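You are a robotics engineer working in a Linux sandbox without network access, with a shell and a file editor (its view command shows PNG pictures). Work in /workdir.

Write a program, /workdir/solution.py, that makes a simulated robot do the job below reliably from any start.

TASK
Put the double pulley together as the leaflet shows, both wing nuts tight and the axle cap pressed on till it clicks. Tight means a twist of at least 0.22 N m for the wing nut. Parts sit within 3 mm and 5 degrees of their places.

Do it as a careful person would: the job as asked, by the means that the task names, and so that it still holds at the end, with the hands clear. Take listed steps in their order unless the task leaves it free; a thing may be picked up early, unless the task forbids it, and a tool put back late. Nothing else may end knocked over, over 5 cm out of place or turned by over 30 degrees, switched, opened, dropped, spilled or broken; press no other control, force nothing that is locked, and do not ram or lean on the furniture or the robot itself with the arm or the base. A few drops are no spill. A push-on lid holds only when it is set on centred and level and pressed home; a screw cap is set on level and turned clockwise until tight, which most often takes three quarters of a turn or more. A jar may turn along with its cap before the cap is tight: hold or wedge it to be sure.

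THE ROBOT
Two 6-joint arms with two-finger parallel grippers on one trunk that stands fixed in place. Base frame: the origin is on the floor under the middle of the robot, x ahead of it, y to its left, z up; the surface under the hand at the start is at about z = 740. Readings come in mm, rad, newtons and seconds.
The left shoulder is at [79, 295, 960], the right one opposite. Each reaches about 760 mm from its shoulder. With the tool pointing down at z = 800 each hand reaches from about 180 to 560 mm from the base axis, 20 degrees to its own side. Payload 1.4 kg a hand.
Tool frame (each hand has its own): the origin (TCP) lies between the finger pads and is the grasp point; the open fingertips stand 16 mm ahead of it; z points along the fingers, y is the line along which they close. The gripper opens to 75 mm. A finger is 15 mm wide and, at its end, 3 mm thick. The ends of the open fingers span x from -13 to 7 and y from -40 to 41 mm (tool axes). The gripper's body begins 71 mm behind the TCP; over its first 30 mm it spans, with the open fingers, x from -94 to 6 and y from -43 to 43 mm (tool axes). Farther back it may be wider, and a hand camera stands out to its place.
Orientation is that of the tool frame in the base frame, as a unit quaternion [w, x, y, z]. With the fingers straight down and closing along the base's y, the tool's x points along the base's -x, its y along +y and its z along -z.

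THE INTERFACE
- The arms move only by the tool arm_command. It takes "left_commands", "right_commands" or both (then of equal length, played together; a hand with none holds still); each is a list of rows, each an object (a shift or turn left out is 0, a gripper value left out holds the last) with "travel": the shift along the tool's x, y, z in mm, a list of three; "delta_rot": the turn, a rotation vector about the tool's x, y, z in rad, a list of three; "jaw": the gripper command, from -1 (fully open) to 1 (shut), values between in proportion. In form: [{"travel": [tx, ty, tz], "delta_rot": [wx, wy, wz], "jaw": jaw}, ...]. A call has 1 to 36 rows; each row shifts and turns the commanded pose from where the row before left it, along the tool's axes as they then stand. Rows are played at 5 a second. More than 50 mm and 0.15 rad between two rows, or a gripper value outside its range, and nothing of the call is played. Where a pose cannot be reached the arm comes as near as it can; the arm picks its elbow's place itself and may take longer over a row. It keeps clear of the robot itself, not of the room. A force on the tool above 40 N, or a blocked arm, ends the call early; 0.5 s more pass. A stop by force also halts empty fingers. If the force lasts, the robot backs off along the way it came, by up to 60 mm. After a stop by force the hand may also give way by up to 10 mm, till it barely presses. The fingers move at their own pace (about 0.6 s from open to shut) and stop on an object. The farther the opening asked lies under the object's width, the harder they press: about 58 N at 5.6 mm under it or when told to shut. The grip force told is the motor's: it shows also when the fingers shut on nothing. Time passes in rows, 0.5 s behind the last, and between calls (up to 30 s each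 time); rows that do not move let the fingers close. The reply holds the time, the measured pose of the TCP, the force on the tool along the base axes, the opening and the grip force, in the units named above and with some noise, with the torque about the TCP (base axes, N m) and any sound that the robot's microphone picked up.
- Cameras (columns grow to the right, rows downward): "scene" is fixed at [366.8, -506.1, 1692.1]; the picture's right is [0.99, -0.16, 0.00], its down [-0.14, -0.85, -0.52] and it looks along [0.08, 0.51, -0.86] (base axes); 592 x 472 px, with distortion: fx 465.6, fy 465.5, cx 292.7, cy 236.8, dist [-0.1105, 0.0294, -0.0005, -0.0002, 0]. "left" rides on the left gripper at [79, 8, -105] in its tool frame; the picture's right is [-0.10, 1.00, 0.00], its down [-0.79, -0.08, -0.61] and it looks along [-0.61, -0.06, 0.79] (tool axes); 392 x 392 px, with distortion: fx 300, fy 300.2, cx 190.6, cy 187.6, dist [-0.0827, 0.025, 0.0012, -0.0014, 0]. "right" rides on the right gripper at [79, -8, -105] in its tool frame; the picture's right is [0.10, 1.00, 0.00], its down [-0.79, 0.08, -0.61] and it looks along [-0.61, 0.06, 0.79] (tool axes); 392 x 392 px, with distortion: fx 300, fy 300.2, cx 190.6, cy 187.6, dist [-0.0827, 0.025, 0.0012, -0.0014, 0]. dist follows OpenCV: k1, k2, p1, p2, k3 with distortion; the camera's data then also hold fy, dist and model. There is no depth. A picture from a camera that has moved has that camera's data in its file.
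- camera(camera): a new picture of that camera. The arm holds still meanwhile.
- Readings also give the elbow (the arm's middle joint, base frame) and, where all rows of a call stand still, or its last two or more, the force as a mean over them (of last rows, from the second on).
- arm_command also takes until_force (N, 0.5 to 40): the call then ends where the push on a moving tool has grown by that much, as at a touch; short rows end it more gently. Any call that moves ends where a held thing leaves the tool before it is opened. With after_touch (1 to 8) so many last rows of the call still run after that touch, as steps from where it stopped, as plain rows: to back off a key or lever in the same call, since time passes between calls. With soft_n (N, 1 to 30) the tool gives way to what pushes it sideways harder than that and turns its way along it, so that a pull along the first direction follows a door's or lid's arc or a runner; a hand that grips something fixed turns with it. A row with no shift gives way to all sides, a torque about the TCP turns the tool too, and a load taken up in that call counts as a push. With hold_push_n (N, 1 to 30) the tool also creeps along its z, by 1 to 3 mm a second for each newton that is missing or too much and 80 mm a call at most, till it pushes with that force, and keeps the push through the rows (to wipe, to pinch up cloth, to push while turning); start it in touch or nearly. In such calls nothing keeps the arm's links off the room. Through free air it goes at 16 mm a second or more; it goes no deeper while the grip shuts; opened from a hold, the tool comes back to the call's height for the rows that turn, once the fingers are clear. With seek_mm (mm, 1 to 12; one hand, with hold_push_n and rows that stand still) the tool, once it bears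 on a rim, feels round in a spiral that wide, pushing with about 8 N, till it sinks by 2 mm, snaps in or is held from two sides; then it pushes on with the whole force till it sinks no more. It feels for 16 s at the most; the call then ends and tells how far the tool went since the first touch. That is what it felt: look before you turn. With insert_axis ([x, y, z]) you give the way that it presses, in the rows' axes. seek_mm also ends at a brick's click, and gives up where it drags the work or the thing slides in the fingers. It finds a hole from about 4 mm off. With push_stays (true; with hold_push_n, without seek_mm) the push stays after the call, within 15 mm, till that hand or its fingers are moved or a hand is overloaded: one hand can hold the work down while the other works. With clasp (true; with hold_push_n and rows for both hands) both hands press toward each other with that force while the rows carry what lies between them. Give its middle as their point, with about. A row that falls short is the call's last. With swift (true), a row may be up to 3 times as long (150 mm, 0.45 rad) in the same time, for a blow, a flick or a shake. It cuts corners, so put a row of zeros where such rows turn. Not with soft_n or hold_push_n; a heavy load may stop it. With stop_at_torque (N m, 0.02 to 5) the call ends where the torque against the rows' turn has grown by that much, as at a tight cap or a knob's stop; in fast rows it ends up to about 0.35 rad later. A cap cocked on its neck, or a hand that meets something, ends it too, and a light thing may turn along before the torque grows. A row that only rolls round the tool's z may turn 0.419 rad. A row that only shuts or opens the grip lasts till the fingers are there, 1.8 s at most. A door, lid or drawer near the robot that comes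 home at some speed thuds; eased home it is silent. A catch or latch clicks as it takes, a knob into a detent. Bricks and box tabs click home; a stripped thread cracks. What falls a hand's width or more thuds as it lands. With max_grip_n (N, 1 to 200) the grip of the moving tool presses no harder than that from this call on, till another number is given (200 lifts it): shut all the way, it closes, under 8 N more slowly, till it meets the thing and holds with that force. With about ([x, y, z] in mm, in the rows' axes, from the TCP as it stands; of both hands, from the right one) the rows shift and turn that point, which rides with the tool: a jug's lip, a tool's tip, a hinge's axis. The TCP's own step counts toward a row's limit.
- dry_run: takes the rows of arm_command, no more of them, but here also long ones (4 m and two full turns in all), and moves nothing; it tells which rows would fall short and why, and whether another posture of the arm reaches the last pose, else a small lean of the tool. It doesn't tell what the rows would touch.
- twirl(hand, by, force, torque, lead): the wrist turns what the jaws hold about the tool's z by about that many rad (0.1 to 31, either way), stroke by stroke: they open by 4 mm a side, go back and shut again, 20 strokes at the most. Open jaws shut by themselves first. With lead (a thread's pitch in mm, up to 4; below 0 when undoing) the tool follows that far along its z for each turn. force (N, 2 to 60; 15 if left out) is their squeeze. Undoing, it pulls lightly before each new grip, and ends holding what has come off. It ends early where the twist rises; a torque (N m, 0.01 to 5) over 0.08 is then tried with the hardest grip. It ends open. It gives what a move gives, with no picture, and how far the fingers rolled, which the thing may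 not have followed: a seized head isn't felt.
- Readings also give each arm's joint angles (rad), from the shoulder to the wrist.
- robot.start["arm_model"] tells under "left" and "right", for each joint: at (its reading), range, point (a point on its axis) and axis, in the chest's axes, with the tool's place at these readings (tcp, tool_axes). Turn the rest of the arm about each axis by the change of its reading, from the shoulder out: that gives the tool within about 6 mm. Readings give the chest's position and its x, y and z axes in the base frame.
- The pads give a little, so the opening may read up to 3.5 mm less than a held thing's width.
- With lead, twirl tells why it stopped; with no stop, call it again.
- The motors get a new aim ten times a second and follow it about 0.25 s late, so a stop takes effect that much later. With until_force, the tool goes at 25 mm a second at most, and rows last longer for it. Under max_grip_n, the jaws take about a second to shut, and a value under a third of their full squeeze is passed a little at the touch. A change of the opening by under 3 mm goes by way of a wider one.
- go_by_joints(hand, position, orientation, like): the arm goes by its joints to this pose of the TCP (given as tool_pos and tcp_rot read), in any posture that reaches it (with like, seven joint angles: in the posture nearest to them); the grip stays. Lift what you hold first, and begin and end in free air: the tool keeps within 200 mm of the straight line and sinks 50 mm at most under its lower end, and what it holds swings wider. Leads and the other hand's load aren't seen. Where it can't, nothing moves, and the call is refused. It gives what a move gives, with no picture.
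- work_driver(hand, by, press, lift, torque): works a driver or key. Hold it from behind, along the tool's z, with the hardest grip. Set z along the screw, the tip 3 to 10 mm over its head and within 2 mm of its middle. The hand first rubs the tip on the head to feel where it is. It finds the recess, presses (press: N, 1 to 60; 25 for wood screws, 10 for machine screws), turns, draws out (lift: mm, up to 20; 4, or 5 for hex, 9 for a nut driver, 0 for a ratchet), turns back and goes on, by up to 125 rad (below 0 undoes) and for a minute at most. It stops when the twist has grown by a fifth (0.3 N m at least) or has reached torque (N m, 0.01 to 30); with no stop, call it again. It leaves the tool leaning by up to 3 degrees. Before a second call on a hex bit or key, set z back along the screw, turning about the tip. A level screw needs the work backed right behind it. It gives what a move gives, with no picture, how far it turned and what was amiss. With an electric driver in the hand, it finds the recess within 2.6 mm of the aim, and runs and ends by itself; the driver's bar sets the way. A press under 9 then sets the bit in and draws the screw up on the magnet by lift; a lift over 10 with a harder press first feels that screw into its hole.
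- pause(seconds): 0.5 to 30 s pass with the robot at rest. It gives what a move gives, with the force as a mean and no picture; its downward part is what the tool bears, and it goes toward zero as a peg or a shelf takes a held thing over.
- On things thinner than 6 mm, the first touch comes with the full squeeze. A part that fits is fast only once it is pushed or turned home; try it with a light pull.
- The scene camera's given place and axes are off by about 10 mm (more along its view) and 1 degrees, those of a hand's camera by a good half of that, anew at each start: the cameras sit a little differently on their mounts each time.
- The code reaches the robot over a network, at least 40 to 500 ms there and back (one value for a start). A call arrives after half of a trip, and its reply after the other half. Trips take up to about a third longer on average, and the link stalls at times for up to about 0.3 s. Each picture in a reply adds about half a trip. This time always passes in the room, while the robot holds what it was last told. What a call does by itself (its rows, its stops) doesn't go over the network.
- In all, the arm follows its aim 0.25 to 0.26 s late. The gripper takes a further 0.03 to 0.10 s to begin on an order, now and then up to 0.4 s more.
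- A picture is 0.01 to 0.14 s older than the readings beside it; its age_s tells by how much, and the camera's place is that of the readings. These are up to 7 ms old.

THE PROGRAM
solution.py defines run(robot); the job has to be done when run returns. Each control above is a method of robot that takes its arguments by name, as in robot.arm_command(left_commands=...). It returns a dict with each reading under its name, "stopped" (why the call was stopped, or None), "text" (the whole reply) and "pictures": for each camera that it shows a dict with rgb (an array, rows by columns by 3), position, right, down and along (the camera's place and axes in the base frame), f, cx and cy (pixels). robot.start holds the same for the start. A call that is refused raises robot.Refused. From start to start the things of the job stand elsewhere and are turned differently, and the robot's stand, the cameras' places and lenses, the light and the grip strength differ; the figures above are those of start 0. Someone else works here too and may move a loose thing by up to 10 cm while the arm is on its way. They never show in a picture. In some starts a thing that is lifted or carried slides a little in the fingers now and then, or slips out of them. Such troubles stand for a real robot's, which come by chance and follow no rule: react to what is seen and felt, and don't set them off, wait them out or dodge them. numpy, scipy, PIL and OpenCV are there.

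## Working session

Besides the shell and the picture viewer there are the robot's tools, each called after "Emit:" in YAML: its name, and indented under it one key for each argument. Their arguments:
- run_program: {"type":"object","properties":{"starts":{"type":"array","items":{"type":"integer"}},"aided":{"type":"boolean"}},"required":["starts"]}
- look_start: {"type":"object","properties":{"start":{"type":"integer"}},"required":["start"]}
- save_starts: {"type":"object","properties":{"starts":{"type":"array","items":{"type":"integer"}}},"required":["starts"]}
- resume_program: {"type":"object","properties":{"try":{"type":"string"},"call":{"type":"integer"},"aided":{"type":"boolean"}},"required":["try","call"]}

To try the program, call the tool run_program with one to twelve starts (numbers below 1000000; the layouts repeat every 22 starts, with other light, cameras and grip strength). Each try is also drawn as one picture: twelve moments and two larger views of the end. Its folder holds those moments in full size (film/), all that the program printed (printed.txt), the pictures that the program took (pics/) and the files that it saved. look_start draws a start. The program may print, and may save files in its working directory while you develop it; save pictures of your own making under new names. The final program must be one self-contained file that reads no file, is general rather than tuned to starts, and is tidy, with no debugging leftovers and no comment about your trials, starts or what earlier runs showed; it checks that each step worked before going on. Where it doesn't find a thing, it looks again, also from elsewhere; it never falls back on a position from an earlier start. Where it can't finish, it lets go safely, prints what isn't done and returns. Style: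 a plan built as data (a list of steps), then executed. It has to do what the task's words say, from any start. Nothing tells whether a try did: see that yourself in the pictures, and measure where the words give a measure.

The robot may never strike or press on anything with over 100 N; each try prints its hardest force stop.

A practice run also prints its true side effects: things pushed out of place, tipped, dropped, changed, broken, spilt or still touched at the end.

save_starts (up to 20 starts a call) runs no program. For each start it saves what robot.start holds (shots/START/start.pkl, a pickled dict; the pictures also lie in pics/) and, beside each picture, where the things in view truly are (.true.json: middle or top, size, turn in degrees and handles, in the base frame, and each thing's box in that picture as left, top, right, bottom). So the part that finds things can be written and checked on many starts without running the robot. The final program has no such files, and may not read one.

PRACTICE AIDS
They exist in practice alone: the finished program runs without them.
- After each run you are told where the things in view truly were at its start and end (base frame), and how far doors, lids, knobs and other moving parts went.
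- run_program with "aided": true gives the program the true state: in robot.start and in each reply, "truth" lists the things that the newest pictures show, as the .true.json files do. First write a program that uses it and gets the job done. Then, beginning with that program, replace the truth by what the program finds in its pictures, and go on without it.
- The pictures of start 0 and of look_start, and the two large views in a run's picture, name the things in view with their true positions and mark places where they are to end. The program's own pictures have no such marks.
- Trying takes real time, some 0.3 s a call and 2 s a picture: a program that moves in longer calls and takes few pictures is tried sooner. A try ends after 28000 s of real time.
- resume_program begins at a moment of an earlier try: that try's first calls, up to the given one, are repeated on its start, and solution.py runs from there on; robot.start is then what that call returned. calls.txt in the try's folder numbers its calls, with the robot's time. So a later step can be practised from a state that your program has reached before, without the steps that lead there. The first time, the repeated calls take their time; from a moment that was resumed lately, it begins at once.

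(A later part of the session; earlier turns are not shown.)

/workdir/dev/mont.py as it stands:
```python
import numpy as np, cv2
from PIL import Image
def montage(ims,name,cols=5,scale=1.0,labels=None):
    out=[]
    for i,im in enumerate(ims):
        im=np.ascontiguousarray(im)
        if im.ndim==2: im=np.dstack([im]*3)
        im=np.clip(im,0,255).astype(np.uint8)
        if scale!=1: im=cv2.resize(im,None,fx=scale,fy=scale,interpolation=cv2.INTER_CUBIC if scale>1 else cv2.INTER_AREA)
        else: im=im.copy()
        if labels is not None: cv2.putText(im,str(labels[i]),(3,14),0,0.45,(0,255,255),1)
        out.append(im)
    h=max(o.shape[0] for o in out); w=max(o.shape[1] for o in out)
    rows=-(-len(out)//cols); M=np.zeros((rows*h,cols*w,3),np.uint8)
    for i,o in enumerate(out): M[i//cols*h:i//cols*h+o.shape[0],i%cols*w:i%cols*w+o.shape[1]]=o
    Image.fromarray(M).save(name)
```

```bash
cd /workdir && cat src/h_fasten.py src/c_view.py src/cc_shapes.py
```

```text
# --------------------------------------------------------------------------- nuts and cap

STACK_TOP = 40.0                # level of the cheek plate's face over the frame's underside
NUT_START, CAP_START = 47.0, 42.0       # levels of a nut and of the cap when they are just set on
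SEATED, TIGHT = 0.12, 0.28      # N m, beyond what the wrist reads while the nut runs freely
WING_ROOM = 52.0                # opening at which the fingers pass round the wings


class Assembly(Handling):
    """Adds the skills that fasten the pulley."""

    def see_nut(self, arm, post):
        """The level of the nut on a post and the bearing of its wings, or None if it has no nut."""
        view = arm.look()
        self.refit_pulley(view, self.pulley)

        def fit(level, wings):
            return fit_outline([view], SHAPES["wing nut"], Pose(self.on_post(post, level), spin(2, wings)), 0.5, 6 * DEG)

        guesses = product(np.arange(STACK_TOP, NUT_START + 1), np.arange(0, 180, 12) * DEG)
        level, wings = max(guesses, key=lambda guess: fit(*guess)[1])
        pose, strength = fit(level, wings)
        _, _, red, yellow = tones(view.colours(pose([6 * AROUND + SHAPES["wing nut"][0].top * UP])))
        bare_plate = np.mean(red - yellow.clip(0) > 0.2) > 0.42
        return (level, pose.yaw) if strength > GOOD_FIT and not bare_plate else None

    def start_nut(self, post):
        """Sets a wing nut on a post and turns it into the thread."""
        if not (self.may_be_on("wing nut") and self.see_nut(self.hover(post, WING_ROOM), post)):
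            part = self.choose("wing nut")
            grasp = self.take(part)
            arm = grasp.arm
            turn = arm.bearing_of(self.on_post(post)) + 70 * DEG - grasp.tool_for(self.pulley.pose).heading
            self.find_post(part, grasp, Pose([post * POST_SPACING, 0, NUT_START], spin(2, turn)), POST_TOP[post])
            start = arm.aimed
            arm.move([arm.as_read(Pose(start.p, spin(2, -angle) @ start.R)) for angle in np.linspace(0, 150, 20)[1:] * DEG])
            arm.shift(4 * UP)
            self.let_go(arm)
            self.loose.remove(part)
            if not self.see_nut(arm, post):
                raise Lost("the wing nut is not on its post")
        self.wanted["wing nut"] -= 1

    def hold_ring(self, arm, end):
        """Nips the eye plate's ring at one end, leaning well out of the other hand's way, and straightens the pulley."""
        ring = max(self.pulley.fitted, key=lambda solid: end * solid.circles[:, 0].mean() * (not solid.hole))
        (x, radius), inward = ring.circles[0], self.pulley.pose.yaw + (np.pi if end > 0 else 0)
        tips, obstacles = self.pulley.pose([x + end, 0, ring.bottom - 6]), self.obstacles(self.pulley)
        poses = [Pose(tips, attitude(inward, lean * DEG)) @ Pose([0, 0, -TIP]) for lean in (51, 49, 47)]
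        pose = min(poses, key=lambda pose: grasp_cost(arm, pose, 2 * radius, 2 * radius + 20, obstacles))
        arm.fly(pose + 40 * UP, 2 * radius + 20)
        for height in (12, 0):
            arm.steer(pose + height * UP)
        arm.set_jaws(0)
        if abs(arm.opening - 2 * radius + 1) > 3:
            raise Lost("the fingers did not close on the eye plate's ring")
        now = self.pulley.pose
        straight = Pose(at_height(WORK_SPOT, now.p[2]), spin(2, np.sign(now.yaw) * np.pi / 2))
        if apart(now(np.outer([-1, 1], [POST_SPACING, 0, 0])), straight(np.outer([-1, 1], [POST_SPACING, 0, 0]))).max() > 10:
            held = arm.pose.inverse() @ now
            arm.steer(straight @ held.inverse(), travel=4)
            arm.relax()
            self.pulley.pose = (arm.pose @ held).standing(TABLE)

    def wring(self, arm, ahead, idle):
        """Turns a gripped nut on in small steps, till it is tight or the wrist is at its end. Gives the twist."""
        arm.set_jaws(0)
        twists = [0.0, 0.0]
        while np.median(twists[-3:]) < TIGHT and wrapped(arm.pose.heading - ahead) > -100 * DEG and len(twists) < 50:
            arm.shift(np.zeros(3), turn=-np.interp(twists[-1] - TIGHT, [-0.1, 0, 0.1], [6, 3, 1]) * DEG * UP)
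            twists.append(arm.torque - idle)
        arm.relax()
        return np.median(twists[-3:])

    def run_down(self, arm, post, level, wings):
        """Turns a nut clockwise, half a turn for each grip, till it is tight. The fingertips first feel for the plate."""
        arm.steer(self.upright(post, STACK_TOP + 7))
        if not arm.touch_down(16):
            raise Lost("the fingers do not find the cheek plate")
        height = arm.pose.p[2] + 5.5
        centre = at_height(self.on_post(post), height)
        arm.steer(Pose(centre, attitude(0.0)))
        ahead, twist, idling = arm.bearing_of(centre), SEATED * (level < STACK_TOP + 3), [0.06]
        start = ahead + 10 * DEG + wrapped(wings - ahead - 10 * DEG, np.pi)
        for _ in range(20):
            arm.twist(Pose(centre, attitude(start)), WING_ROOM, 0.42)
            centre[2] += 0.7 * (height - arm.pose.p[2])
            if twist < SEATED and arm.twist(Pose(centre, attitude(ahead - 90 * DEG)), 0, 0.3, stop_at_torque=0.33):
                idling.append(arm.torque)
            else:
                twist = self.wring(arm, ahead, max(np.median(idling), 0.04))
            if arm.opening < GRIPS["wing nut"].width - 4:
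                raise Lost("the fingers did not close on the wing nut")
            if twist >= TIGHT:
                return
            start = min(wrapped(arm.pose.heading - ahead), -70 * DEG) + ahead + np.pi
        raise Trouble("the wing nut does not get tight")

    def tighten(self, post):
        """Screws a wing nut down and tight while the other hand holds the pulley."""
        if self.wanted["wing nut"]:
            self.start_nut(post)
        arm = self.hover(post, WING_ROOM)
        holder = self.other(arm)
        self.refit_pulley(arm.look(), self.pulley)
        arm.shift(12 * UP)
        self.hold_ring(holder, -post)
        arm.steer(self.upright(post, LOOK_LEVEL))
        seen = self.see_nut(arm, post)
        if not seen:
            self.wanted["wing nut"], self.seat = 1, None
            raise Lost("the wing nut has come off its post")
        self.run_down(arm, post, *seen)
        arm.set_jaws(WING_ROOM)
        arm.shift(HOVER * UP, travel=12)
        holder.relax()
        holder.set_jaws(holder.opening + 20)
        holder.shift(-25 * holder.pose.R[:, 2])
        holder.park()
        seen = self.see_nut(arm, post)
        if not seen or seen[0] > STACK_TOP + 2:
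            raise Trouble("the wing nut is not down on the plate")

    def set_cap(self):
        for arm in self.arms:
            arm.clicks = 0
        self.slip_on("cap", 0, CAP_START)

    def press_cap(self):
        """Grips the cap, which sits on the axle, with the fingertips clear of the plate and presses till it clicks."""
        arm = self.hover(0, GRIPS["cap"].width + 18)
        self.refit_pulley(arm.look(), self.pulley)
        for level in (17, 6):
            arm.steer(self.upright(0, STACK_TOP + level))
        arm.set_jaws(0)
        if abs(arm.opening - GRIPS["cap"].width + 1) > 3:
            raise Lost("the fingers did not close on the cap")
        arm.press(45)
        arm.set_jaws(GRIPS["cap"].width + RELEASE)
        arm.shift(HOVER * UP, travel=12)
        if not any(arm.clicks for arm in self.arms):
            raise Trouble("the cap did not click")
        self.refit_pulley(arm.look(), self.pulley)


# --------------------------------------------------------------------------- pictures

class View:
    """A picture of a hand's camera, with the means to go between pixels and places."""

    def __init__(self, arm, picture, joints):
        self.arm, self.joints, self.opening = arm, joints, arm.opening
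        self.rgb = np.asarray(picture["rgb"])
        self.focal = np.array([picture["f"], picture.get("fy", picture["f"])])
        self.centre = np.array([picture["cx"], picture["cy"]])
        self.distortion = np.array(picture.get("dist", np.zeros(5)), float)
        self.relocate()

    def relocate(self):
        """Takes up the arm's present calibration."""
        self.tool = Pose(*self.arm.true_tool(self.joints))
        self.camera = self.tool @ self.arm.true_mount

    def pixels(self, points):
        seen = (np.asarray(points, float) - self.camera.p) @ self.camera.R
        x, y = np.moveaxis(np.clip(seen[..., :2] / np.maximum(seen[..., 2:], 1e-3), -1.5, 1.5), -1, 0)
        k1, k2, p1, p2, _ = self.distortion
        r = x * x + y * y
        radial = 1 + k1 * r + k2 * r * r
        return np.stack([x * radial + 2 * p1 * x * y + p2 * (r + 2 * x * x),
                         y * radial + 2 * p2 * x * y + p1 * (r + 2 * y * y)], -1) * self.focal + self.centre

    def sights(self, pixels):
        """Directions, in the camera's axes, in which these pixels look."""
        pixels = np.asarray(pixels, float)
        flat = cv2.undistortPoints(((pixels - self.centre) / self.focal).reshape(-1, 1, 2), np.eye(3), self.distortion)
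        return np.c_[flat[:, 0], np.ones(len(flat))].reshape(pixels.shape[:-1] + (3,))

    def lift(self, pixels, z):
        """Where the lines of sight through these pixels meet the level z."""
        rays = self.sights(pixels) @ self.camera.R.T
        return self.camera.p + rays * ((z - self.camera.p[2]) / rays[..., 2:])

    def sample(self, points):
        pixels = self.pixels(points).astype(np.float32)
        seen = cv2.remap(self.rgb.astype(np.float32), pixels.reshape(-1, pixels.shape[-2], 2), None,
                         cv2.INTER_CUBIC, borderMode=cv2.BORDER_REPLICATE)
        return seen.clip(0).reshape(pixels.shape[:-1] + (3,))

    def colours(self, points):
        """The picture's colours at these places, on a logarithmic scale that has the table's wood at zero."""
        return np.log(self.sample(points) + 8) - self.arm.wood

    def shows(self, points):
        """Whether places are in the picture and not behind the hand's own fingers."""
        pixels = self.pixels(points)
        inside = (pixels > 1).all(-1) & (pixels < np.array(self.rgb.shape[1::-1]) - 2).all(-1)
        eye = self.arm.true_mount.p
        x, y, z = np.moveaxis(self.tool.inverse()(points) - eye, -1, 0)
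        x, z = np.minimum(x, -1e-3), np.maximum(z, 1e-3)
        enter = (7.5 - eye[0]) / x
        leave = np.minimum((TIP + 0.5 - eye[2]) / z, (eye[0] - eye[2] + 22) / (z - x))
        depth = TIP - eye[2] - enter * z
        thickness = 4.5 + np.maximum(0.25 * depth, 0.5 * depth - 4)
        finger = ((enter < np.minimum(leave, 1)) & (np.abs(eye[1] + leave * y) > self.opening / 2 - 0.7)
                  & (np.abs(eye[1] + enter * y) < self.opening / 2 + thickness))
        return inside & ~finger & (depth < 72)

    def steepness(self, points):
        """Sine of the angle at which the camera looks down on places, and their distance."""
        ray = self.camera.p - points
        distance = np.linalg.norm(ray, axis=-1)
        return ray[..., 2] / distance, distance


def level_grid(centre, half, step=1.0):
    """Places on a level square; rows go along y, columns along x."""
    offsets = np.arange(-half, half + step / 2, step)
    return centre + np.stack([*np.meshgrid(offsets, offsets), np.zeros((len(offsets),) * 2)], -1)


def wood_colour(views):
    """The table's colour in one camera's pictures."""
    colours = np.log(np.concatenate([view.rgb[:230:4, ::4].reshape(-1, 3) for view in views]) + 8.0)
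    warmth = colours[:, 0] - colours[:, 2]
    low, high = np.percentile(warmth, [50, 80])
    return np.median(colours[(warmth >= low) & (warmth <= high)], 0)


def tones(colours):
    """Brightness, greyness, redness and yellowness of colours; all are zero for the wood."""
    red, green, blue = np.moveaxis(colours, -1, 0)
    return colours.mean(-1), blue - red, red - green, green - blue


def blend(views, points):
    """The colours at places, taken mostly from the views that see them steeply and from near."""
    total, weights = np.zeros(points.shape), np.full(points.shape[:-1], 1e-12)
    for view in views:
        steep, distance = view.steepness(points)
        weight = (200 * steep ** 3 / distance) ** 2 * view.shows(points)
        if weight.any():
            total += weight[..., None] * view.colours(points)
            weights += weight
    return total / weights[..., None]


# --------------------------------------------------------------------------- the parts' shapes

TABLE, TRAY_FLOOR, TRAY_RIM, RAILS = 740.0, 744.0, 754.0, 758.0
TRAY_HALF = np.array([120.0, 130.0])
BORE, POST, POST_SPACING = 4.15, 4.0, 50.0        # radii of the holes and the posts
POST_TOP = {-1: 52.0, 0: 48.0, 1: 52.0}
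GOOD_FIT, SURE_FIT = 0.33, 0.45                   # strengths of outlines that may be there, and that surely are
KIT = {"spacer": 4, "wheel": 2, "eye plate": 1, "cheek plate": 1, "wing nut": 2, "cap": 1}


class Solid:
    """An upright prism over the hull of circles (x, radius) on the x axis, or such a hole."""

    def __init__(self, circles, bottom, top, hole=False):
        self.circles, self.bottom, self.top, self.hole = np.array(circles, float), bottom, top, hole
        x, radius = self.circles.T
        ways = direction(np.linspace(0, 2 * np.pi, 361))
        outermost = np.argmax(ways[:, :1] * x + radius, 1)
        rim = ways * radius[outermost, None] + np.outer(x[outermost], [1, 0, 0])
        along = np.r_[0, np.cumsum(np.linalg.norm(np.diff(rim, axis=0), axis=1))]
        stops = np.linspace(0, along[-1], int(4 * np.sqrt(along[-1])), endpoint=False)
        self.points = np.array([np.interp(stops, along, column) for column in rim.T]).T
        self.normals = direction(np.interp(stops, along, np.linspace(0, 2 * np.pi, 361)))

    def moved(self, x, z, reverse=False):
        return Solid(self.circles * [-1 if reverse else 1, 1] + [x, 0], self.bottom + z, self.top + z, self.hole)

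    def edges(self, eye):
        """Points and level normals of the outline that is seen from the eye."""
        if self.hole:
            return self.points + (self.top + 0.01) * UP, self.normals
        facing = np.sum(self.normals * (eye - self.points), 1) > 0
        points = [self.points + self.top * UP, self.points[facing] + self.bottom * UP]
        normals = [self.normals, self.normals[facing]]
        heights = np.arange(self.bottom + 2, self.top - 1, 2.0)
        for index in np.flatnonzero(facing != np.roll(facing, 1)):
            points.append(self.points[index] + np.outer(heights, UP))
            normals.append(np.tile(self.normals[index], (len(heights), 1)))
        return np.concatenate(points), np.concatenate(normals)

    def hides(self, points, eye):
        hidden = np.zeros(len(points), bool)
        for z in [] if self.hole else np.linspace(self.bottom, self.top, 2 + int(self.top - self.bottom) // 4):
            crossing = points + (eye - points) * (z - points[:, 2:]) / (eye[2] - points[:, 2:])
            outside = crossing @ self.normals.T - np.sum(self.points * self.normals, 1)
            hidden |= (z >= points[:, 2]) & (outside.max(1) < -0.3)
        return hidden


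def disc(radius, bottom, top, x=0.0, hole=False):
    return Solid([(x, radius)], bottom, top, hole)


PLATE = Solid([(-POST_SPACING, 14), (0, 29.5), (POST_SPACING, 14)], 0, 4)
PLATE_HOLES = [disc(BORE, 0, 4, post * POST_SPACING, hole=True) for post in (-1, 0, 1)]
SHAPES = {
    "frame": [PLATE] + [disc(POST, 4, top - 0.6, post * POST_SPACING) for post, top in POST_TOP.items()],
    "cheek plate": [PLATE, *PLATE_HOLES],
    "eye plate": [PLATE, *PLATE_HOLES, disc(14, 0, 4, 74), disc(7.3, 0, 4, 74, hole=True),
                  disc(21, 0, 4, -82), disc(13, 0, 4, -82, hole=True)],
    "spacer": [disc(7.6, 0, 13.8), disc(BORE, 0, 13.8, hole=True)],
    "wheel": [disc(25.9, 0, 12.6), disc(BORE, 0, 12.6, hole=True)],
    "wing nut": [disc(7.9, 0, 11), disc(4, 0, 11, hole=True),
                 Solid([(-17, 1.7), (-10, 1.7)], 10, 19), Solid([(10, 1.7), (17, 1.7)], 10, 19)],
    "cap": [disc(8.8, 0, 11.6)],
}


@dataclass(eq=False)
class Part:
    kind: str
    pose: Pose = None           # of the middle of its underside
    fitted: list = field(default_factory=list)      # solids of the parts that were put on it
    merit: float = 0.0          # how surely it was recognised

    @property
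    def solids(self):
        return SHAPES[self.kind] + self.fitted

    def outline(self):
        return self.pose(np.concatenate([solid.points + solid.top * UP for solid in self.solids]))

    def covers(self, place, margin=0.0):
        hull = cv2.convexHull(self.outline()[:, :2].astype(np.float32))
        return cv2.pointPolygonTest(hull, (float(place[0]), float(place[1])), True) > -margin


@dataclass
class Tray:
    pose: Pose                  # of its middle, at the height of its rim

    def rim(self):
        return self.pose(np.r_[rectangle(TRAY_HALF), rectangle(TRAY_HALF - 4)])

    def holds(self, points):
        return (np.abs(self.pose.inverse()(points)[..., :2]) < TRAY_HALF).all(-1)


def visible_edges(view, solids, pose, covers):
    """The edges of solids at a pose that a view shows; covers are other (solids, pose) in the way."""
    eye = pose.inverse()(view.camera.p)
    edges = [solid.edges(eye) for solid in solids]
    points = pose(np.concatenate([points for points, _ in edges]))
    normals = np.concatenate([normals for _, normals in edges]) @ pose.R.T
    seen = view.shows(points)
    for others, other_pose in [(solids, pose), *covers]:
        to_other = other_pose.inverse()
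        for solid in others:
            seen[seen] = ~solid.hides(to_other(points[seen]), to_other(view.camera.p))
    return points[seen], normals[seen]


def edge_strength(view, points, normals, offsets):
    """How much of an edge the picture has at each offset across each edge point, from 0 to 1."""
    colours = view.sample(points[:, None] + normals[:, None] * offsets[:, None])
    blur = 0.3 / (offsets[1] - offsets[0])
    slope = np.linalg.norm(ndimage.gaussian_filter1d(colours, blur, axis=1, order=1), axis=-1) * blur
    slope /= ndimage.gaussian_filter1d(colours.mean(-1), 5 * blur, axis=1) + 25
    return slope / (ndimage.maximum_filter1d(slope, int(12 * blur), axis=1) + 0.04)


def fit_outline(views, solids, pose, reach=4.0, turn=0.0, rise=0.0, covers=()):
    """Slides, turns and raises a shape till its edges lie on those of the views.

    reach is how far it may slide, or a pair: along and across the way that the camera looks.
    Returns the pose and the mean strength of the edges there.
    """
    axes = spin(2, views[0].tool.heading)
    size = max(np.abs(solid.points).max() for solid in solids)
    middle = pose(UP * max(solid.top for solid in solids) / 2)
    ray = (views[0].camera.p - middle) / (views[0].camera.p - middle)[2]
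    step, span = 0.1, 1.5 * np.max(reach) + size * turn + 3
    offsets = np.arange(-span, span, step)
    strengths, effects = [np.zeros((1, len(offsets)))], [np.zeros((1, 4))]
    for view in views:
        points, normals = visible_edges(view, solids, pose, covers)
        if len(points):
            strengths.append(edge_strength(view, points, normals, offsets))
            sight = (view.camera.p - points) / (view.camera.p - points)[:, 2:]
            effects.append(np.c_[normals @ axes[:, :2], np.cross(points - pose.p, normals)[:, 2] / size,
                                 np.sum(normals * (ray - sight), 1)])
    strengths, effects = np.concatenate(strengths), np.concatenate(effects)
    limits, best = np.r_[np.broadcast_to(reach, 2), turn * size, rise], np.zeros(4)
    rows = np.arange(len(effects))
    for pitch, extent in (([0.5, 0.5, 0.6, 1.5], limits), ([0.2, 0.2, 0.2, 0.5], [0.6, 0.6, 0.6, 1.5]),
                          ([0.05, 0.05, 0.07, 0.2], [0.2, 0.2, 0.21, 0.6])):
        ranges = [np.arange(-round(e / p), round(e / p) + 1) * p * (limit > 0) for p, e, limit in zip(pitch, extent, limits)]
        trials = best + np.stack(np.meshgrid(*map(np.unique, ranges)), -1).reshape(-1, 4)
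        trials[:, 3] = trials[:, 3].clip(-rise, rise)
        scores = np.concatenate([
            strengths[rows, np.rint((part @ effects.T + span) / step).astype(int).clip(0, len(offsets) - 1)].mean(1)
            for part in np.array_split(trials, len(trials) // 2000 + 1)])
        best = trials[np.argmax(scores)]
    return Pose(pose.p + axes[:, :2] @ best[:2] + best[3] * ray, spin(2, best[2] / size) @ pose.R), scores.max()
```

```bash
cd /workdir && cat src/d_find.py; cat dev/full.py dev/mk.sh dev/show.sh dev/x11.py; ls dev
```

```text
# --------------------------------------------------------------------------- finding things

BORE_LEVEL = 756.0              # about the height of the holes of parts that lie about
TABLE_EDGE = 212.0              # nearer than this stands the robot itself
AROUND = direction(np.arange(32) * np.pi / 16)


def survey_grid(view):
    """A level grid over what a view sees of the table, and where on it the view is good."""
    grid = level_grid(at_height(view.lift([view.centre[0], 110], BORE_LEVEL), BORE_LEVEL), 260)
    steep, distance = view.steepness(grid)
    return grid, view.shows(grid) & (steep > 0.45) & (distance < 400)


def ring_offsets(radius, count=12):
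    return np.round(radius * direction(np.arange(count) * 2 * np.pi / count)[:, 1::-1]).astype(int)


def peaks(score, least, spacing=9):
    return map(tuple, np.argwhere((score == ndimage.maximum_filter(score, spacing)) & (score > least)))


def centre_bore(view, place):
    """Centres on a dark hole. Gives its place, its radius and how far from round it is."""
    radii = np.arange(1.5, 6.6, 0.1)
    shape = np.c_[AROUND[:, :2], np.ones(len(AROUND))]
    place, spoke = np.array(place, float), np.arange(len(AROUND))
    for _ in range(4):
        light = np.exp(view.colours(place + AROUND[:, None] * radii[:, None]).max(-1))
        half = (light[:, :8].mean() + light[:, 38:48].mean(1)) / 2
        index = np.argmax(light > half[:, None], 1).clip(1)
        before, after = light[spoke, index - 1], light[spoke, index]
        edge = radii[index - 1] + 0.1 * np.clip((half - before) / (after - before + 1e-6), 0, 1)
        fit = np.linalg.lstsq(shape, edge, rcond=None)[0]
        place[:2] += fit[:2]
    return place, fit[2], np.std(edge - shape @ fit)


def bore_kind(view, place):
    """The kind of part that a hole belongs to, told by the colours on rings round it."""
    light, _, red, yellow = tones(view.colours(place + AROUND * np.array([6.3, 10, 12, 16, 33])[:, None, None]))
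    if np.median(red[:2] - yellow[:2].clip(0)) > 0.2:
        return "cheek plate"
    if np.percentile(light[3], 15) > np.percentile(light[4], 75) + 0.15:
        return "wheel"
    even = np.ptp(np.percentile(light[1], [15, 85])) < 0.35 and abs(np.median(light[1]) - np.median(light[0])) < 0.1
    if even and np.median(yellow[0]) < 0.1:
        return "eye plate"
    return "spacer" if np.percentile(yellow[:3], 94) > 0.17 else "wing nut"


@dataclass
class Sighting:
    """A part's hole in one view."""
    view: View
    kind: str
    pixel: np.ndarray

    def place(self, z=BORE_LEVEL):
        return self.view.lift(self.pixel, z)


def bores_in(view):
    grid, good = survey_grid(view)
    light = view.colours(grid).max(-1)
    sharp = cv2.GaussianBlur(light, (0, 0), 0.7)
    rim = np.min([np.roll(sharp, offset, (0, 1)) for offset in ring_offsets(6)], 0)
    score = (rim - cv2.GaussianBlur(light, (0, 0), 1.2)) * ndimage.binary_erosion(good, iterations=7)
    found = []
    for at in peaks(score, 0.35):
        place, radius, unround = centre_bore(view, grid[at])
        if unround < 0.35 and 2.9 < radius < 5.1:
            found.append(Sighting(view, bore_kind(view, place), view.pixels(place)))
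    return found


def groups_of(sightings, gate):
    """Sorts sightings into groups whose lines of sight meet in one hole."""
    groups, tracks = [], []
    for sighting in sorted(sightings, key=lambda s: s.view.steepness(s.place())[1]):
        track = sighting.place(np.arange(748.0, 765.0, 2.0)[:, None])
        distances = [apart(track, others).mean(0).min() for others in tracks]
        if min(distances, default=gate) < gate:
            groups[np.argmin(distances)].append(sighting)
            tracks[np.argmin(distances)].append(track)
        else:
            groups.append([sighting])
            tracks.append([track])
    return groups


def kind_of(group):
    return max((sighting.kind for sighting in group), key=[sighting.kind for sighting in group].count)


def place_of(group, z=BORE_LEVEL):
    places = [sighting.place(z) for sighting in group]
    return np.average(places, 0, [sighting.view.steepness(place)[1] ** -4 for sighting, place in zip(group, places)])


class TableMap:
    """The table from above, put together from the views of a survey, and the things on it."""

    STEP = 2.0

    def __init__(self, views):
        self.views = views
        x, y = np.meshgrid(np.arange(170, 800, self.STEP), np.arange(-640, 641, self.STEP), indexing="ij")
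        self.grid = np.stack([x, y, np.full(x.shape, TABLE + 7)], -1)
        self.light, self.grey, self.red, self.yellow = tones(cv2.GaussianBlur(blend(views, self.grid), (0, 0), 0.7))
        self.trays = self.find_trays()

    def patches(self, mask, width, smallest, largest):
        """The places of each patch of a mask that is that wide, and of an area between two bounds."""
        brush = cv2.getStructuringElement(cv2.MORPH_ELLIPSE, (int(width / self.STEP) | 1,) * 2)
        labels, count = ndimage.label(cv2.morphologyEx(ndimage.binary_fill_holes(mask).astype(np.uint8), cv2.MORPH_OPEN, brush))
        patches = [self.grid[labels == label] for label in range(1, count + 1)]
        return [patch for patch in patches if smallest < len(patch) * self.STEP ** 2 < largest]

    def find_trays(self):
        trays = []
        for patch in self.patches(self.grey > 0.3, 80, 0.8 * 4 * TRAY_HALF.prod(), 1.4 * 4 * TRAY_HALF.prod()):
            middle, size, angle = cv2.minAreaRect(patch[:, :2].astype(np.float32))
            guess = Pose(at_height(middle, TRAY_RIM), spin(2, (angle + 90 * (size[0] > size[1])) * DEG))
            if max(size) < 2 * TRAY_HALF.max() + 60:
                trays.append(self.fit_tray(guess))
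        return trays

    def fit_tray(self, guess):
        """Shifts and turns a tray till it is greyest just inside its rim and least so just outside."""
        inside, outside = (np.concatenate([rectangle(TRAY_HALF + sign * gap) for gap in (1, 4, 8)]) for sign in (-1, 1))

        def contrast(pose):
            cells = (pose(np.array([inside, outside])) - self.grid[0, 0])[..., :2] / self.STEP
            grey = ndimage.map_coordinates(self.grey, cells.transpose(2, 0, 1), order=1).clip(0.1, 0.5)
            return np.mean(grey[0] - grey[1])

        guess = max((guess, guess @ Pose(np.zeros(3), spin(2, np.pi / 2))), key=contrast)
        for pitch in (6, 3, 1.5, 0.7):
            guess = max((Pose(guess.p + [x, y, 0], spin(2, turn / 130) @ guess.R)
                         for x, y, turn in product(np.arange(-2, 3) * pitch, repeat=3)), key=contrast)
        return Tray(guess)

    def floor(self, place):
        return TRAY_FLOOR if any(tray.holds(place) for tray in self.trays) else TABLE

    def rest(self, kind, place):
        """The height at which a part lies when it is laid out."""
        floor = self.floor(place)
        return RAILS if "plate" in kind and floor > TABLE else floor

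    def best_fit(self, part, guesses, reach=3.0, turn=0.0, credit=0.0):
        """The part at the guess that fits the nearest views best, in a list that is empty if none fits."""
        fits = [(None, 0.0)]
        for guess in guesses:
            outline = replace(part, pose=guess).outline()
            worth = np.array([np.divide(*view.steepness(guess.p)) * view.shows(outline).mean() ** 2 for view in self.views])
            views = [self.views[index] for index in np.argsort(-worth)[:3] if worth[index] >= 0.8 * worth.max()]
            fits.append(fit_outline(views, part.solids, guess, reach, turn))
        pose, strength = max(fits, key=lambda fit: fit[1])
        return [replace(part, pose=pose, merit=strength + credit)] if strength > GOOD_FIT else []

    def plate_guesses(self, groups):
        for z in (TABLE, TRAY_RIM, RAILS):
            for a, b in permutations([place_of(group, z + 4) for group in groups], 2):
                for first, second in ((-1, 0), (0, 1), (-1, 1)):
                    if abs(apart(a, b) - (second - first) * POST_SPACING) < 4:
                        middle = a - first * (b - a) / (second - first)
                        yield Pose(at_height(middle, max(z, self.floor(middle))), spin(2, bearing(b - a)))

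    def bored_parts(self):
        """The parts that lie with their holes up."""
        groups, parts = groups_of([sighting for view in self.views for sighting in bores_in(view)], 8), []
        for kind in ("eye plate", "cheek plate"):
            guesses = distinct(self.plate_guesses([group for group in groups if kind_of(group) == kind]))
            parts += self.best_fit(Part(kind), guesses, turn=2 * DEG, credit=0.2)
        for group in sorted(groups, key=len, reverse=True):
            kind, floor = kind_of(group), self.floor(place_of(group))
            place = at_height(place_of(group, floor + SHAPES[kind][0].top), floor)
            if "plate" not in kind and not any(part.covers(place, 4) for part in parts):
                turns = np.arange(0, 180, 12 if kind == "wing nut" else 180) * DEG
                parts += self.best_fit(Part(kind), [Pose(place, spin(2, turn)) for turn in turns],
                                       reach=2.0, credit=0.05 * min(len(group), 4))
        return parts

    def pulley_guesses(self, others):
        for patch in self.patches((self.red > 0.25) | (self.grey > 0.3), 16, 2500, 15000):
            middle = patch.mean(0)
            along = np.linalg.svd(patch - middle, full_matrices=False)[2][0]
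            if not any(part.covers(middle) for part in others):
                yield from (Pose(at_height(middle, TABLE), spin(2, bearing(way))) for way in (along, -along))

    def caps(self, others):
        """What looks like the cap: dark round spots that are neither coloured nor on other parts."""
        around = np.percentile([np.roll(self.light, offset, (0, 1)) for offset in ring_offsets(18 / self.STEP)], 30, axis=0)
        darkness = (around - cv2.GaussianBlur(self.light, (0, 0), 2)) * (self.yellow < 0.1) * (self.red < 0.1)
        found = []
        for at in peaks(darkness, 0.5):
            spot = at_height(self.grid[at], self.floor(self.grid[at]))
            if spot[0] > TABLE_EDGE and not any(part.covers(spot, 6) for part in others):
                shaded = any(part.covers(spot, 25) for part in others if "plate" in part.kind)
                found += self.best_fit(Part("cap"), [Pose(spot)], 4, credit=0.5 * min(darkness[at] - 0.7, 0.5) - 0.2 * shaded)
        return found

    def parts(self, pulley):
        """The pulley as it stands so far, if it is found, and all loose parts."""
        loose = self.bored_parts()
        found = self.best_fit(pulley, [pulley.pose] if pulley.pose else [], 5, 4 * DEG)
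        found = found or self.best_fit(pulley, self.pulley_guesses(loose), 8, 8 * DEG)
        loose = [part for part in loose if not any(whole.covers(part.pose.p) for whole in found)]
        return found, loose + self.caps(found + loose)
_run=run
def run(robot):
    global ROBOT
    ROBOT=Logged(robot); _run(ROBOT)
#!/bin/bash
cd /workdir
cat src/*.py dev/wrap.py dev/hooks.py $1 > solution.py; python -m pyflakes solution.py 2>/dev/null | grep -v "imported but unused\|redefinition"; python -m py_compile solution.py
show () 
{ 
    awk -v a=$2 -v b=$3 '{n=substr($1,2)+0} n>=a&&n<=b' runs/${R:-018}_start$1/trace.txt | sed -E 's/ +/ /g; s/ [0-9]+s\]/]/' | cut -c1-${4:-130}
}
def run(robot):
    global ROBOT
    ROBOT=robot=Logged(robot); job=Assembly(robot); load(job,'019_start18/ck_654.pkl')
    for step in PLAN[11:]:
        if not carry_out(job,step): break
    for a in job.arms: a.park()
base0.py
c1.py
c2.py
c3.py
c4.py
c5.py
c6.py
cap1.py
cases.py
cov.py
cov2.py
dims.py
dims2.py
dims3.py
drift.py
e1.py
e2.py
e3.py
e4.py
ed.py
f1.py
f2.py
far.py
far2.py
full.py
g1.py
g2.py
g3.py
g4.py
h1.py
h2.py
h3.py
hooks.py
k1.py
k2.py
lay.py
ld.py
m.py
mk.sh
mont.py
n1.py
n2.py
n3.py
n4.py
n5.py
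p1.py
pl2.py
pl3.py
plates.py
q1.py
r1.py
reach.py
s1.py
s10.py
s2.py
s3.py
s4.py
s5.py
s6.py
s7.py
s8.py
s9.py
show.sh
sum.py
sync.py
t1.py
t2.py
t3.py
t4.py
taps.py
txt.py
vis0.py
w1.py
w2.py
w3.py
w4.py
w5.py
w6.py
wr.py
wrap.py
x1.py
x10.py
x11.py
x12.py
x2.py
x3.py
x4.py
x5.py
x6.py
x7.py
x8.py
x9.py
xbase.py
z1.py
z2.py
```

```bash
cd /workdir && export R=023; . dev/show.sh; show 44 380 440 200; cat dev/wrap.py dev/hooks.py | head -120
```

```text
[380] r steer 3 [298.88 -48.87 777.4 ] h-3.6 lag [-1.72 3.64 3.16] F [0.8 0.5 1.9] Mz -0.03 w 14.6 
[381] r let_go 2 [299.6 -49.51 777.58] h-3.7 lag [-1.02 3.04 3.36] F [ 0.1 -1.3 1.4] Mz -0.02 w 27.7 
[382] r let_go 4 [297.15 -51.46 802.65] h-3.7 lag [-3.22 1.04 -3.44] F [-0.7 1. -1. ] Mz 0.02 w 27.7 
[383] fit frame [297.29 1.61 739. ] 91.3 d [-0.95 0.99 -1. ] 0.5 s=0.58 
[383] sits s=0.71
[383] TRUTH [('pulley fr', [299.0, 1.0], -89.0, [740.0, 792.0]), ('eye plate', [299.0, -7.0], 91.0, [758.0, 762.0]), ('brass spa', [298.0, 50.0], 67.0, [744.0, 758.0]), ('brass spa', [301.0, -49.0], -
[383] CHECKPOINT put an upper spacer on the first post True real 1081
[383] STEP put an upper spacer on the second post
[383] pick_up spacer right held [ 7.84 0. 14.35] lean 51 cost 3.80
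[384] r rise 4 [295.11 -52.52 847.78] h-3.8 lag [-2.03 -1.3 -2.05] F [-2.4 -1.3 0.2] Mz -0.02 w 27.7 
[385] r fly 26 [ 723.84 -209.64 805.72] h-2.3 lag [0. 0. 0.] F [ 3.1 -0.2 0.5] Mz -0.02 w 33.6 stopped in row 26 (right hand): the arm was blocked; the commanded pose is now the measured one 
[385] PRINT Trying to put an upper spacer on the second post: the right arm was stopped in row 26 (right hand): the arm was blocked; the commanded pose is now the measured one.
[385] TRUTH [('pulley fr', [299.0, 1.0], -89.0, [740.0, 792.0]), ('eye plate', [299.0, -7.0], 91.0, [758.0, 762.0]), ('brass spa', [298.0, 50.0], 67.0, [744.0, 758.0]), ('brass spa', [301.0, -49.0], -
[385] free_hands
[386] r relax 2 [ 721.55 -210.33 800.87] h-2.4 lag [-2.5 -0.7 -4.7] F [ 3. -0.7 -0.5] Mz 0.02 w 33.6 
[387] r free_hands 2 [ 720.79 -210.32 799.77] h-2.4 lag [-3.3 -0.7 -5.8] F [-0.1 -0.7 0. ] Mz -0.05 w 45.6 
[388] r rise 4 [ 718.07 -211.96 856.04] h-2.2 lag [-0.59 -1.34 5.65] F [-1.1 0.6 -0.8] Mz -0.04 w 45.6 
[390] r fly 31 [ 250.61 -491.67 920.68] h-44.8 lag [-0.32 -0.75 0.52] F [ 0.9 -0.1 -0.8] Mz 0.0 w 74.5 
[391] l survey 11 [243.06 561.22 859.77] h9.8 lag [-0.61 -0.84 -0.27] F [ 0. -0.9 0.8] Mz -0.01 w 75.0 
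[393] l survey 12 [420.58 553.09 899.83] h-50.1 lag [ 0.07 0.86 -0.13] F [-2.3 -0.8 -0.3] Mz 0.01 w 75.0 
[395] l survey 7 [548.88 530.02 860.75] h-59.6 lag [-0.63 2.01 0.77] F [1.9 1.6 0.1] Mz -0.04 w 75.0 
[397] l survey 5 [539.71 429.2 854.28] h-69.7 lag [-3.26 0.04 -5.81] F [2.3 0.6 1.2] Mz 0.02 w 75.0 
[399] l survey 4 [556.14 342.89 854.65] h-79.6 lag [-1.92 -0.49 -5.41] F [-0.4 0.3 -0.5] Mz 0.0 w 75.0 
[401] l survey 5 [597.52 253.14 859.94] h-89.5 lag [-0.4 0.41 -0.05] F [ 0.3 0.1 -0.1] Mz -0.01 w 75.0 
[403] l survey 7 [548.14 72.63 892.53] h-109.8 lag [-1.14 0.98 -7.55] F [-0.2 0.7 -0.5] Mz 0.01 w 75.0 
[405] l survey 7 [372.4 83.89 898.63] h-119.8 lag [ 1.21 1.99 -1.37] F [-0.1 0. -0.2] Mz -0.01 w 75.0 
[407] l survey 7 [438.85 267.55 900.12] h-90.3 lag [0.3 0.82 0.15] F [ 1. -0.1 -0.5] Mz -0.01 w 75.0 
[409] l survey 6 [370.44 381.58 896.89] h-70.5 lag [ 1.32 -1.14 -3.14] F [0.7 1.2 0.9] Mz -0.01 w 75.0 
[411] l survey 17 [259.05 393.14 899.22] h24.6 lag [-0.43 0.23 -0.83] F [0.5 0.1 1.1] Mz 0.01 w 75.0 
[413] l survey 8 [456.4 483.14 898.29] h24.9 lag [-2.39 -2.67 -1.86] F [-1.6 1.1 -0.7] Mz 0.03 w 75.0 
[415] l survey 6 [582.26 440.14 901.39] h14.9 lag [0.6 0.55 1.43] F [-0.8 -0.2 -0.6] Mz 0.01 w 75.0 
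[417] l survey 7 [597.33 254.14 897.82] h-5.0 lag [-0.59 1.43 -2.19] F [ 2.4 -1. 0.5] Mz 0.05 w 75.0 
[419] l survey 9 [454.05 230.8 900.73] h-9.9 lag [0.2 0.42 0.78] F [-0.3 0.5 0.2] Mz 0.0 w 75.0 
[421] l survey 9 [292.21 69.47 886.83] h-44.9 lag [-1.03 2.93 -3.24] F [1.1 0.3 0.1] Mz -0.02 w 75.0 
[423] l survey 11 [272.09 149.8 898.83] h9.6 lag [-0.88 -1.08 -1.18] F [ 1. -0.7 0. ] Mz -0.01 w 75.0 
[425] l survey 10 [402.12 138.9 860.63] h59.3 lag [-2.23 -0.44 0.62] F [-1. 0.7 -0.6] Mz 0.0 w 75.0 
[427] l survey 7 [580.2 158.58 860.89] h69.4 lag [-1.35 -1.53 0.88] F [-1.2 -1.1 0.6] Mz 0.01 w 75.0 
[429] l survey 13 [515.94 510.82 895.96] h-250.5 lag [ 2.73 -0.34 -4.07] F [ 3.1 1.5 -0.5] Mz -0.02 w 75.0 
[431] l survey 9 [382.21 326.97 898.17] h-269.9 lag [ 3.44 -0.83 -1.81] F [0.6 0.7 1. ] Mz 0.02 w 75.0 
[433] l survey 7 [324.07 482.83 898.82] h-240.3 lag [ 1.93 -0.64 -1.18] F [-0.1 -0.7 -0.4] Mz 0.0 w 75.0 
[436] l fly 18 [250.2 490.48 920.81] h45.1 lag [-0.73 -0.44 0.8 ] F [-0.2 0.3 0.4] Mz -0.02 w 75.0 
[437] r survey 11 [ 243.58 -560.8 862.13] h-10.0 lag [-0.09 1.21 2.06] F [-0.2 -0.1 -0.7] Mz -0.05 w 74.5 
[439] r survey 12 [ 418.32 -554.06 902.13] h49.6 lag [-2.1 -1.72 2. ] F [ 0.4 -0.2 1.1] Mz -0.01 w 74.5 


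# ---- development wrapper
import pickle, time, os, sys, traceback
np.set_printoptions(precision=2, suppress=True, linewidth=220)
class Logged:
    def __init__(s, robot):
        s.r = robot; s.start = robot.start; s.Refused = robot.Refused; s.n = 0
        s.f = open('log.pkl', 'wb'); pickle.dump(('start', None, robot.start), s.f); s.truth = robot.start.get('truth'); s.time = 0
    def __getattr__(s, name):
        def call(**k):
            r = getattr(s.r, name)(**k); s.n += 1; s.truth = r.get('truth', s.truth); s.time = r.get('time', s.time)
            pickle.dump((name, k, r), s.f); s.f.flush(); return r
        return call

START=int(os.getcwd().split('start')[-1].split('_')[0])
KIND={'pulley frame':'frame','brass spacer':'spacer','pulley wheel':'wheel','axle cap':'cap','wing nut':'wing nut','eye plate':'eye plate','cheek plate':'cheek plate'}
TRACE=open('trace.txt','w'); ROBOT=None
def tr(*a): print(f'[{ROBOT.n} {ROBOT.time:.0f}s]',*a,file=TRACE,flush=True)
def truepose(t):
    p=Pose(at_height(t['centre'],t['foot_top_z'][0]),spin(2,t['yaw']*DEG))
    return p@Pose([7.5,0,0]) if t['name']=='eye plate' else p
def _overlay(v,solids,pose,covers,name,k=2):
    im=cv2.resize(v.rgb,None,fx=k,fy=k,interpolation=cv2.INTER_CUBIC); P,N=visible_edges(v,solids,pose,covers)
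    for u in (v.pixels(P)+.5)*k-.5: cv2.circle(im,(int(u[0]*16),int(u[1]*16)),14,(0,255,0),-1,cv2.LINE_AA,4)
    cv2.imwrite(name+'.jpg',im[:,:,::-1],[1,85])
_fit=fit_outline; os.makedirs('ov',exist_ok=True)
def fit_outline(views,solids,pose,reach=4.0,turn=0.0,rise=0.0,covers=()):
    p,s=_fit(views,solids,pose,reach,turn,rise,covers)
    if reach==0.6: tr('   sits s=%.2f'%s); _overlay(views[0],solids,p,covers,f'ov/{ROBOT.n:04d}_sits')
    return p,s
def _log(view,part,p0,p,s,covers,tag):
    tr('   fit',part.kind,p.p,'%.1f'%np.degrees(p.yaw),'d',p.p-p0.p,'%.1f'%np.degrees(wrapped(p.yaw-p0.yaw)),'s=%.2f'%s,tag)
    _overlay(view,part.solids,p,covers,f'ov/{ROBOT.n:04d}_{part.kind.replace(" ","")}')
_bo=best_outline
def best_outline(view,part,guesses,reach,rise=0.0,covers=()):
    p,s=_bo(view,part,guesses,reach,rise,covers)
    if reach!=4: _log(view,part,guesses[len(guesses)//2],p,s,covers,{2:'WIDE'}.get(reach,''))
    return p,s
_play=Arm.play
def _p(a,aims,opening=None,**o):
    try: return _play(a,aims,opening,**o)
    finally:
        r=a.reply; P=a.pose
        tr('     ',a.name[0],[f.name for f in traceback.extract_stack(limit=8) if f.name not in('move','shift','go','g','set_jaws','_p')][-1],len(aims),P.p,'h%.1f'%np.degrees(P.heading),'lag',a.read_pose().p-a.aim.p,'F',a.force,'Mz',r[a.name+'_moment'][2],'w',a.opening,(r['stopped'] or '')[:110],[l[:200] for l in r['text'].split('\n') if 'reach' in l or 'heard' in l] or '')
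Arm.play=_p
def traced(cls,*names):
    for n in names:
        def w(f=getattr(cls,n),n=n):
            def g(s,*a,**k):
                tr(n,*[x.kind if isinstance(x,Part) else f'{x.arm.name} held {x.held.p} lean {np.degrees(np.arccos(-x.held.R[2,2])):.0f} cost {x.cost:.2f}' if isinstance(x,Grasp) else x for x in a if not isinstance(x,(Pose,View,Arm)) and not callable(x)])
                return f(s,*a,**k)
            return g
        setattr(cls,n,w())
def _pp(p): return (p.kind,p.pose.p,p.pose.R,[(x.circles,x.bottom,x.top,x.hole) for x in p.fitted],p.merit)
def save(job,name):
    d=dict(name=name,parts=[_pp(p) for p in [job.pulley]+job.loose if p.pose],trays=[(t.pose.p,t.pose.R) for t in job.trays],arms=[(a.scores,a.aim.p,a.aim.R,a.reading_bias,a.parked,a.wood) for a in job.arms],wanted=dict(job.wanted),seat=job.seat and (job.seat.p,job.seat.R),duds=job.duds,surveys=job.surveys)
    pickle.dump(d,open(f'ck_{ROBOT.n}.pkl','wb')); tr('CHECKPOINT',name)
def load(job,path):
    d=pickle.load(open(glob.glob('/workdir/runs/'+path)[0],'rb'))
    job.pulley,*job.loose=[Part(k,Pose(p,R),[Solid(*x) for x in f],*(m or [0.7])) for k,p,R,f,*m in d['parts']]; job.trays=[Tray(Pose(p,R)) for p,R in d['trays']]; job.surveys=d.get('surveys',1)
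    job.wanted=Counter(d.get('wanted',KIT)); job.duds=d.get('duds',[]); job.seat=d.get('seat') and Pose(*d['seat'])
    for a,(sc,p,R,b,pk,w) in zip(job.arms,d['arms']): a.set_errors(sc); a.aim=Pose(p,R); a.reading_bias=b; a.parked=pk; a.wood=w
import glob
traced(Handling,'pick_up','put_down','line_up','find_post','slide_down','free_hands')
traced(Assembly,'hold_ring','wring'); traced(Arm,'feel_round')
def tt(): tr('TRUTH',[(t['name'][:9],t['centre'][:2],t['yaw'],t['foot_top_z']) for t in ROBOT.truth or [] if apart(t['centre'],WORK_SPOT)<100])
_sn=Assembly.see_nut
def see_nut(s,a,p):
    r=_sn(s,a,p); tr('NUT',r and (r[0],round(np.degrees(r[1])))); tt(); return r
Assembly.see_nut=see_nut
_sv=Handling.survey
def survey(s):
    try: _sv(s)
    finally:
        tr('SURVEY',*[f'{p.kind} {p.pose.p.round().astype(int)} {np.degrees(p.pose.yaw):.0f} m{p.merit:.2f};' for p in [s.pulley]+s.loose if p.pose]); save(s,'survey')
Handling.survey=survey
_co=carry_out; T0=time.time()
def carry_out(job,step):
    tr('STEP',step.text); ok=_co(job,step); tt(); save(job,f'{step.text} {ok} real {time.time()-T0:.0f}'); return ok
_print=print
def print(*a,**k):
    _print(*a,**k)
    if 'file' not in k: tr('PRINT',*a); tt()
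```

```bash
cd /workdir && grep -n "pick_up\|blocked\|SURVEY\|fit spacer" runs/023_start44/trace.txt | awk -F'[][ ]' '1' | sed -E 's/ +/ /g' | tail -22 | cut -c1-260; cat dev/ld.py | head -60
```

```text
342:[372 595s] fit spacer [296.81 -48.05 792.09] 0.9 d [0.06 0.15 0. ] 0.0 s=0.65 
345:[374 596s] fit spacer [297.03 -48.4 791.22] 0.9 d [0.03 0.45 0. ] 0.0 s=0.62 
348:[376 598s] fit spacer [299.04 -49.47 790.28] 0.9 d [0.03 0.45 0. ] 0.0 s=0.56 
362:[383 606s] pick_up spacer right held [ 7.84 0. 14.35] lean 51 cost 3.80
364:[385 615s] r fly 26 [ 723.84 -209.64 805.72] h-2.3 lag [0. 0. 0.] F [ 3.1 -0.2 0.5] Mz -0.02 w 33.6 stopped in row 26 (right hand): the arm was blocked; the commanded pose is now the measured one 
365:[385 615s] PRINT Trying to put an upper spacer on the second post: the right arm was stopped in row 26 (right hand): the arm was blocked; the commanded pose is now the measured one.
417:[480 738s] SURVEY frame [297 0 739] 91 m0.43; cheek plate [552 432 758] 78 m0.93; wing nut [ 401 -126 744] 24 m0.69; wheel [492 -56 744] 0 m0.95; wing nut [520 8 740] 156 m0.70; spacer [ 726 -215 740] 0 m0.68; cap [584 235 740] 0 m0.67;
419:[480 738s] pick_up spacer right held [ 7.84 0. 14.35] lean 51 cost 3.90
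420:[482 756s] r fly 28 [ 713.01 -216.84 772.39] h-3.0 lag [0. 0. 0.] F [ 4.1 -0.7 -0.4] Mz 0.0 w 34.7 stopped in row 28 (right hand): the arm was blocked; the commanded pose is now the measured one 
421:[482 756s] PRINT Trying to put an upper spacer on the second post: the right arm was stopped in row 28 (right hand): the arm was blocked; the commanded pose is now the measured one.
473:[577 879s] SURVEY frame [296 1 739] 91 m0.46; cheek plate [552 433 758] -102 m0.86; wing nut [ 401 -126 744] 24 m0.69; wheel [492 -56 744] 0 m0.81; wing nut [520 8 740] 168 m0.68; spacer [ 724 -214 740] 0 m0.85; wing nut [360 358 744] 144 m0.43; cap [ 218 
475:[577 879s] pick_up spacer right held [ 7.84 0. 14.35] lean 51 cost 3.78
477:[580 896s] fit spacer [ 719.45 -212.91 740. ] 0.0 d [-4.57 0.7 0. ] 0.0 s=0.16 
478:[580 896s] fit spacer [ 712.59 -227.37 740. ] 0.0 d [-0.18 0.36 0. ] 0.0 s=0.18 WIDE
531:[674 1018s] SURVEY frame [297 1 739] 91 m0.47; cheek plate [552 433 758] -102 m0.79; wing nut [ 401 -126 744] 24 m0.67; wing nut [520 8 740] 156 m0.70; wheel [491 -56 744] 0 m0.76; spacer [ 725 -214 740] 0 m0.86; cap [585 236 740] 0 m0.66; cap [589 402 744
533:[674 1018s] pick_up spacer right held [ 7.84 0. 14.35] lean 51 cost 3.86
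534:[676 1036s] r fly 27 [ 721.39 -213.15 799.49] h-2.8 lag [0. 0. 0.] F [ 3.4 0.2 -1.3] Mz -0.02 w 34.7 stopped in row 27 (right hand): the arm was blocked; the commanded pose is now the measured one 
535:[676 1036s] PRINT Trying to put an upper spacer on the second post: the right arm was stopped in row 27 (right hand): the arm was blocked; the commanded pose is now the measured one.
588:[772 1159s] SURVEY frame [296 1 739] 91 m0.43; cheek plate [552 433 758] -102 m0.86; wing nut [ 401 -126 744] 24 m0.69; wheel [491 -57 744] 0 m0.78; wing nut [520 8 740] 156 m0.68; spacer [ 726 -214 740] 0 m0.82; cap [585 236 740] 0 m0.65; cap [591 404 744
590:[772 1159s] pick_up spacer right held [ 7.84 0. 14.35] lean 51 cost 3.90
591:[774 1177s] r fly 27 [ 717.78 -215.86 788.69] h-2.6 lag [0. 0. 0.] F [-0.7 -0.4 0.6] Mz 0.02 w 34.7 stopped in row 27 (right hand): the arm was blocked; the commanded pose is now the measured one 
592:[774 1177s] PRINT Trying to put an upper spacer on the second post: the right arm was stopped in row 27 (right hand): the arm was blocked; the commanded pose is now the measured one.
import sys,glob,pickle,json,os
sys.path.insert(0,'/workdir/dev')
for _f in sorted(glob.glob('/workdir/src/*.py')): exec(compile(open(_f).read(),_f,'exec'))
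from mont import montage
np.set_printoptions(precision=2,suppress=True,linewidth=220)
def readlog(run):
    L=[]
    with open(f'/workdir/runs/{run}/log.pkl','rb') as f:
        while True:
            try: L.append(pickle.load(f))
            except EOFError: return L
class Fake:
    def __init__(s,start): s.start=start
    def camera(s,camera): return s.next
def loadviews(run):
    L=readlog(run); r=Fake(L[0][2]); arms={n:Arm(r,n) for n in('left','right')}; V=[]; truth=list(L[0][2].get('truth',[]))
    for i,(n,k,x) in enumerate(L[1:]):
        for t in x.get('truth',[]):
            if not any(u['name']==t['name'] and u['centre']==t['centre'] for u in truth): truth.append(t)
        if n=='camera':
            if k['camera']=='scene': continue
            r.next=x; v=arms[k['camera']].look(); v.call=i+1; v.truth=x.get('truth'); V.append(v)
        elif 'left_tool_pos' in x:
            for a in arms.values(): a.reply=x
    for a in arms.values():
        W=[v for v in V if v.arm is a]
        if W: a.wood=wood_colour(W)
    return arms,V,truth
def marks(truth):
    M=[]
    for t in truth:
        c=np.array(t['centre']); foot,top=t['foot_top_z']; u=direction(t['yaw']*DEG); n=t['name']
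        if n=='brass spacer': M.append(('spacer',at_height(c,top)))
        if n=='pulley wheel': M.append(('wheel',at_height(c,top)))
        if n=='wing nut': M.append(('nut',at_height(c,foot+11)))
        if n=='axle cap': M.append(('cap',at_height(c,top)))
        if n=='cheek plate': M+=[('cheek',at_height(c+s*u,top)) for s in(-50,0,50)]
        if n=='eye plate': M+=[('eye',at_height(c+(s+7.5)*u,top)) for s in(-50,0,50)]+[('ring',at_height(c+81.5*u,top))]
    return M
RUNS=[os.path.basename(p) for p in sorted(glob.glob('/workdir/runs/007_*'))]
def calibrated(run):
    arms,V,truth=loadviews(run); sc,off=pickle.load(open('/workdir/tmp/scores.pkl','rb'))[run]
    for a,s in zip(arms.values(),sc): a.set_errors(s)
    for v in V: v.relocate()
    return arms,V,truth
def rgbat(v,P): return v.sample(P)
def overlay(v,solids,pose,covers=(),k=3,pad=14,col=(0,255,0)):
    P,N=visible_edges(v,solids,pose,covers); uv=v.pixels(P); lo=np.maximum(uv.min(0)-pad,0).astype(int); hi=np.minimum(uv.max(0)+pad,392).astype(int)
    im=cv2.resize(v.rgb[lo[1]:hi[1],lo[0]:hi[0]],None,fx=k,fy=k,interpolation=cv2.INTER_CUBIC)
    for u in (uv-lo+.5)*k-.5: cv2.circle(im,(int(u[0]*16),int(u[1]*16)),14,col,-1,cv2.LINE_AA,4)
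    return im
KIND={'pulley frame':'frame','brass spacer':'spacer','pulley wheel':'wheel','axle cap':'cap','wing nut':'wing nut','eye plate':'eye plate','cheek plate':'cheek plate'}
def truepose(t):
    p=Pose(at_height(t['centre'],t['foot_top_z'][0]),spin(2,t['yaw']*DEG))
    return p@Pose([7.5,0,0]) if t['name']=='eye plate' else p
def caseview(c):
    r=Fake(c['reply']); a=Arm(r,c['arm']); a.set_errors(c['scores']); a.wood=c['wood']; r.next={'pictures':{c['arm']:c['pic']}}; return a.look()
def loadjob(path):
    run=path.split('/')[0]; L=readlog(run); job=Assembly(Fake(L[0][2])); d=pickle.load(open('/workdir/runs/'+path,'rb'))
    job.pulley,*job.loose=[Part(k,Pose(p,R),[Solid(*x) for x in f],m) for k,p,R,f,m in d['parts']]; job.trays=[Tray(Pose(p,R)) for p,R in d['trays']]
```

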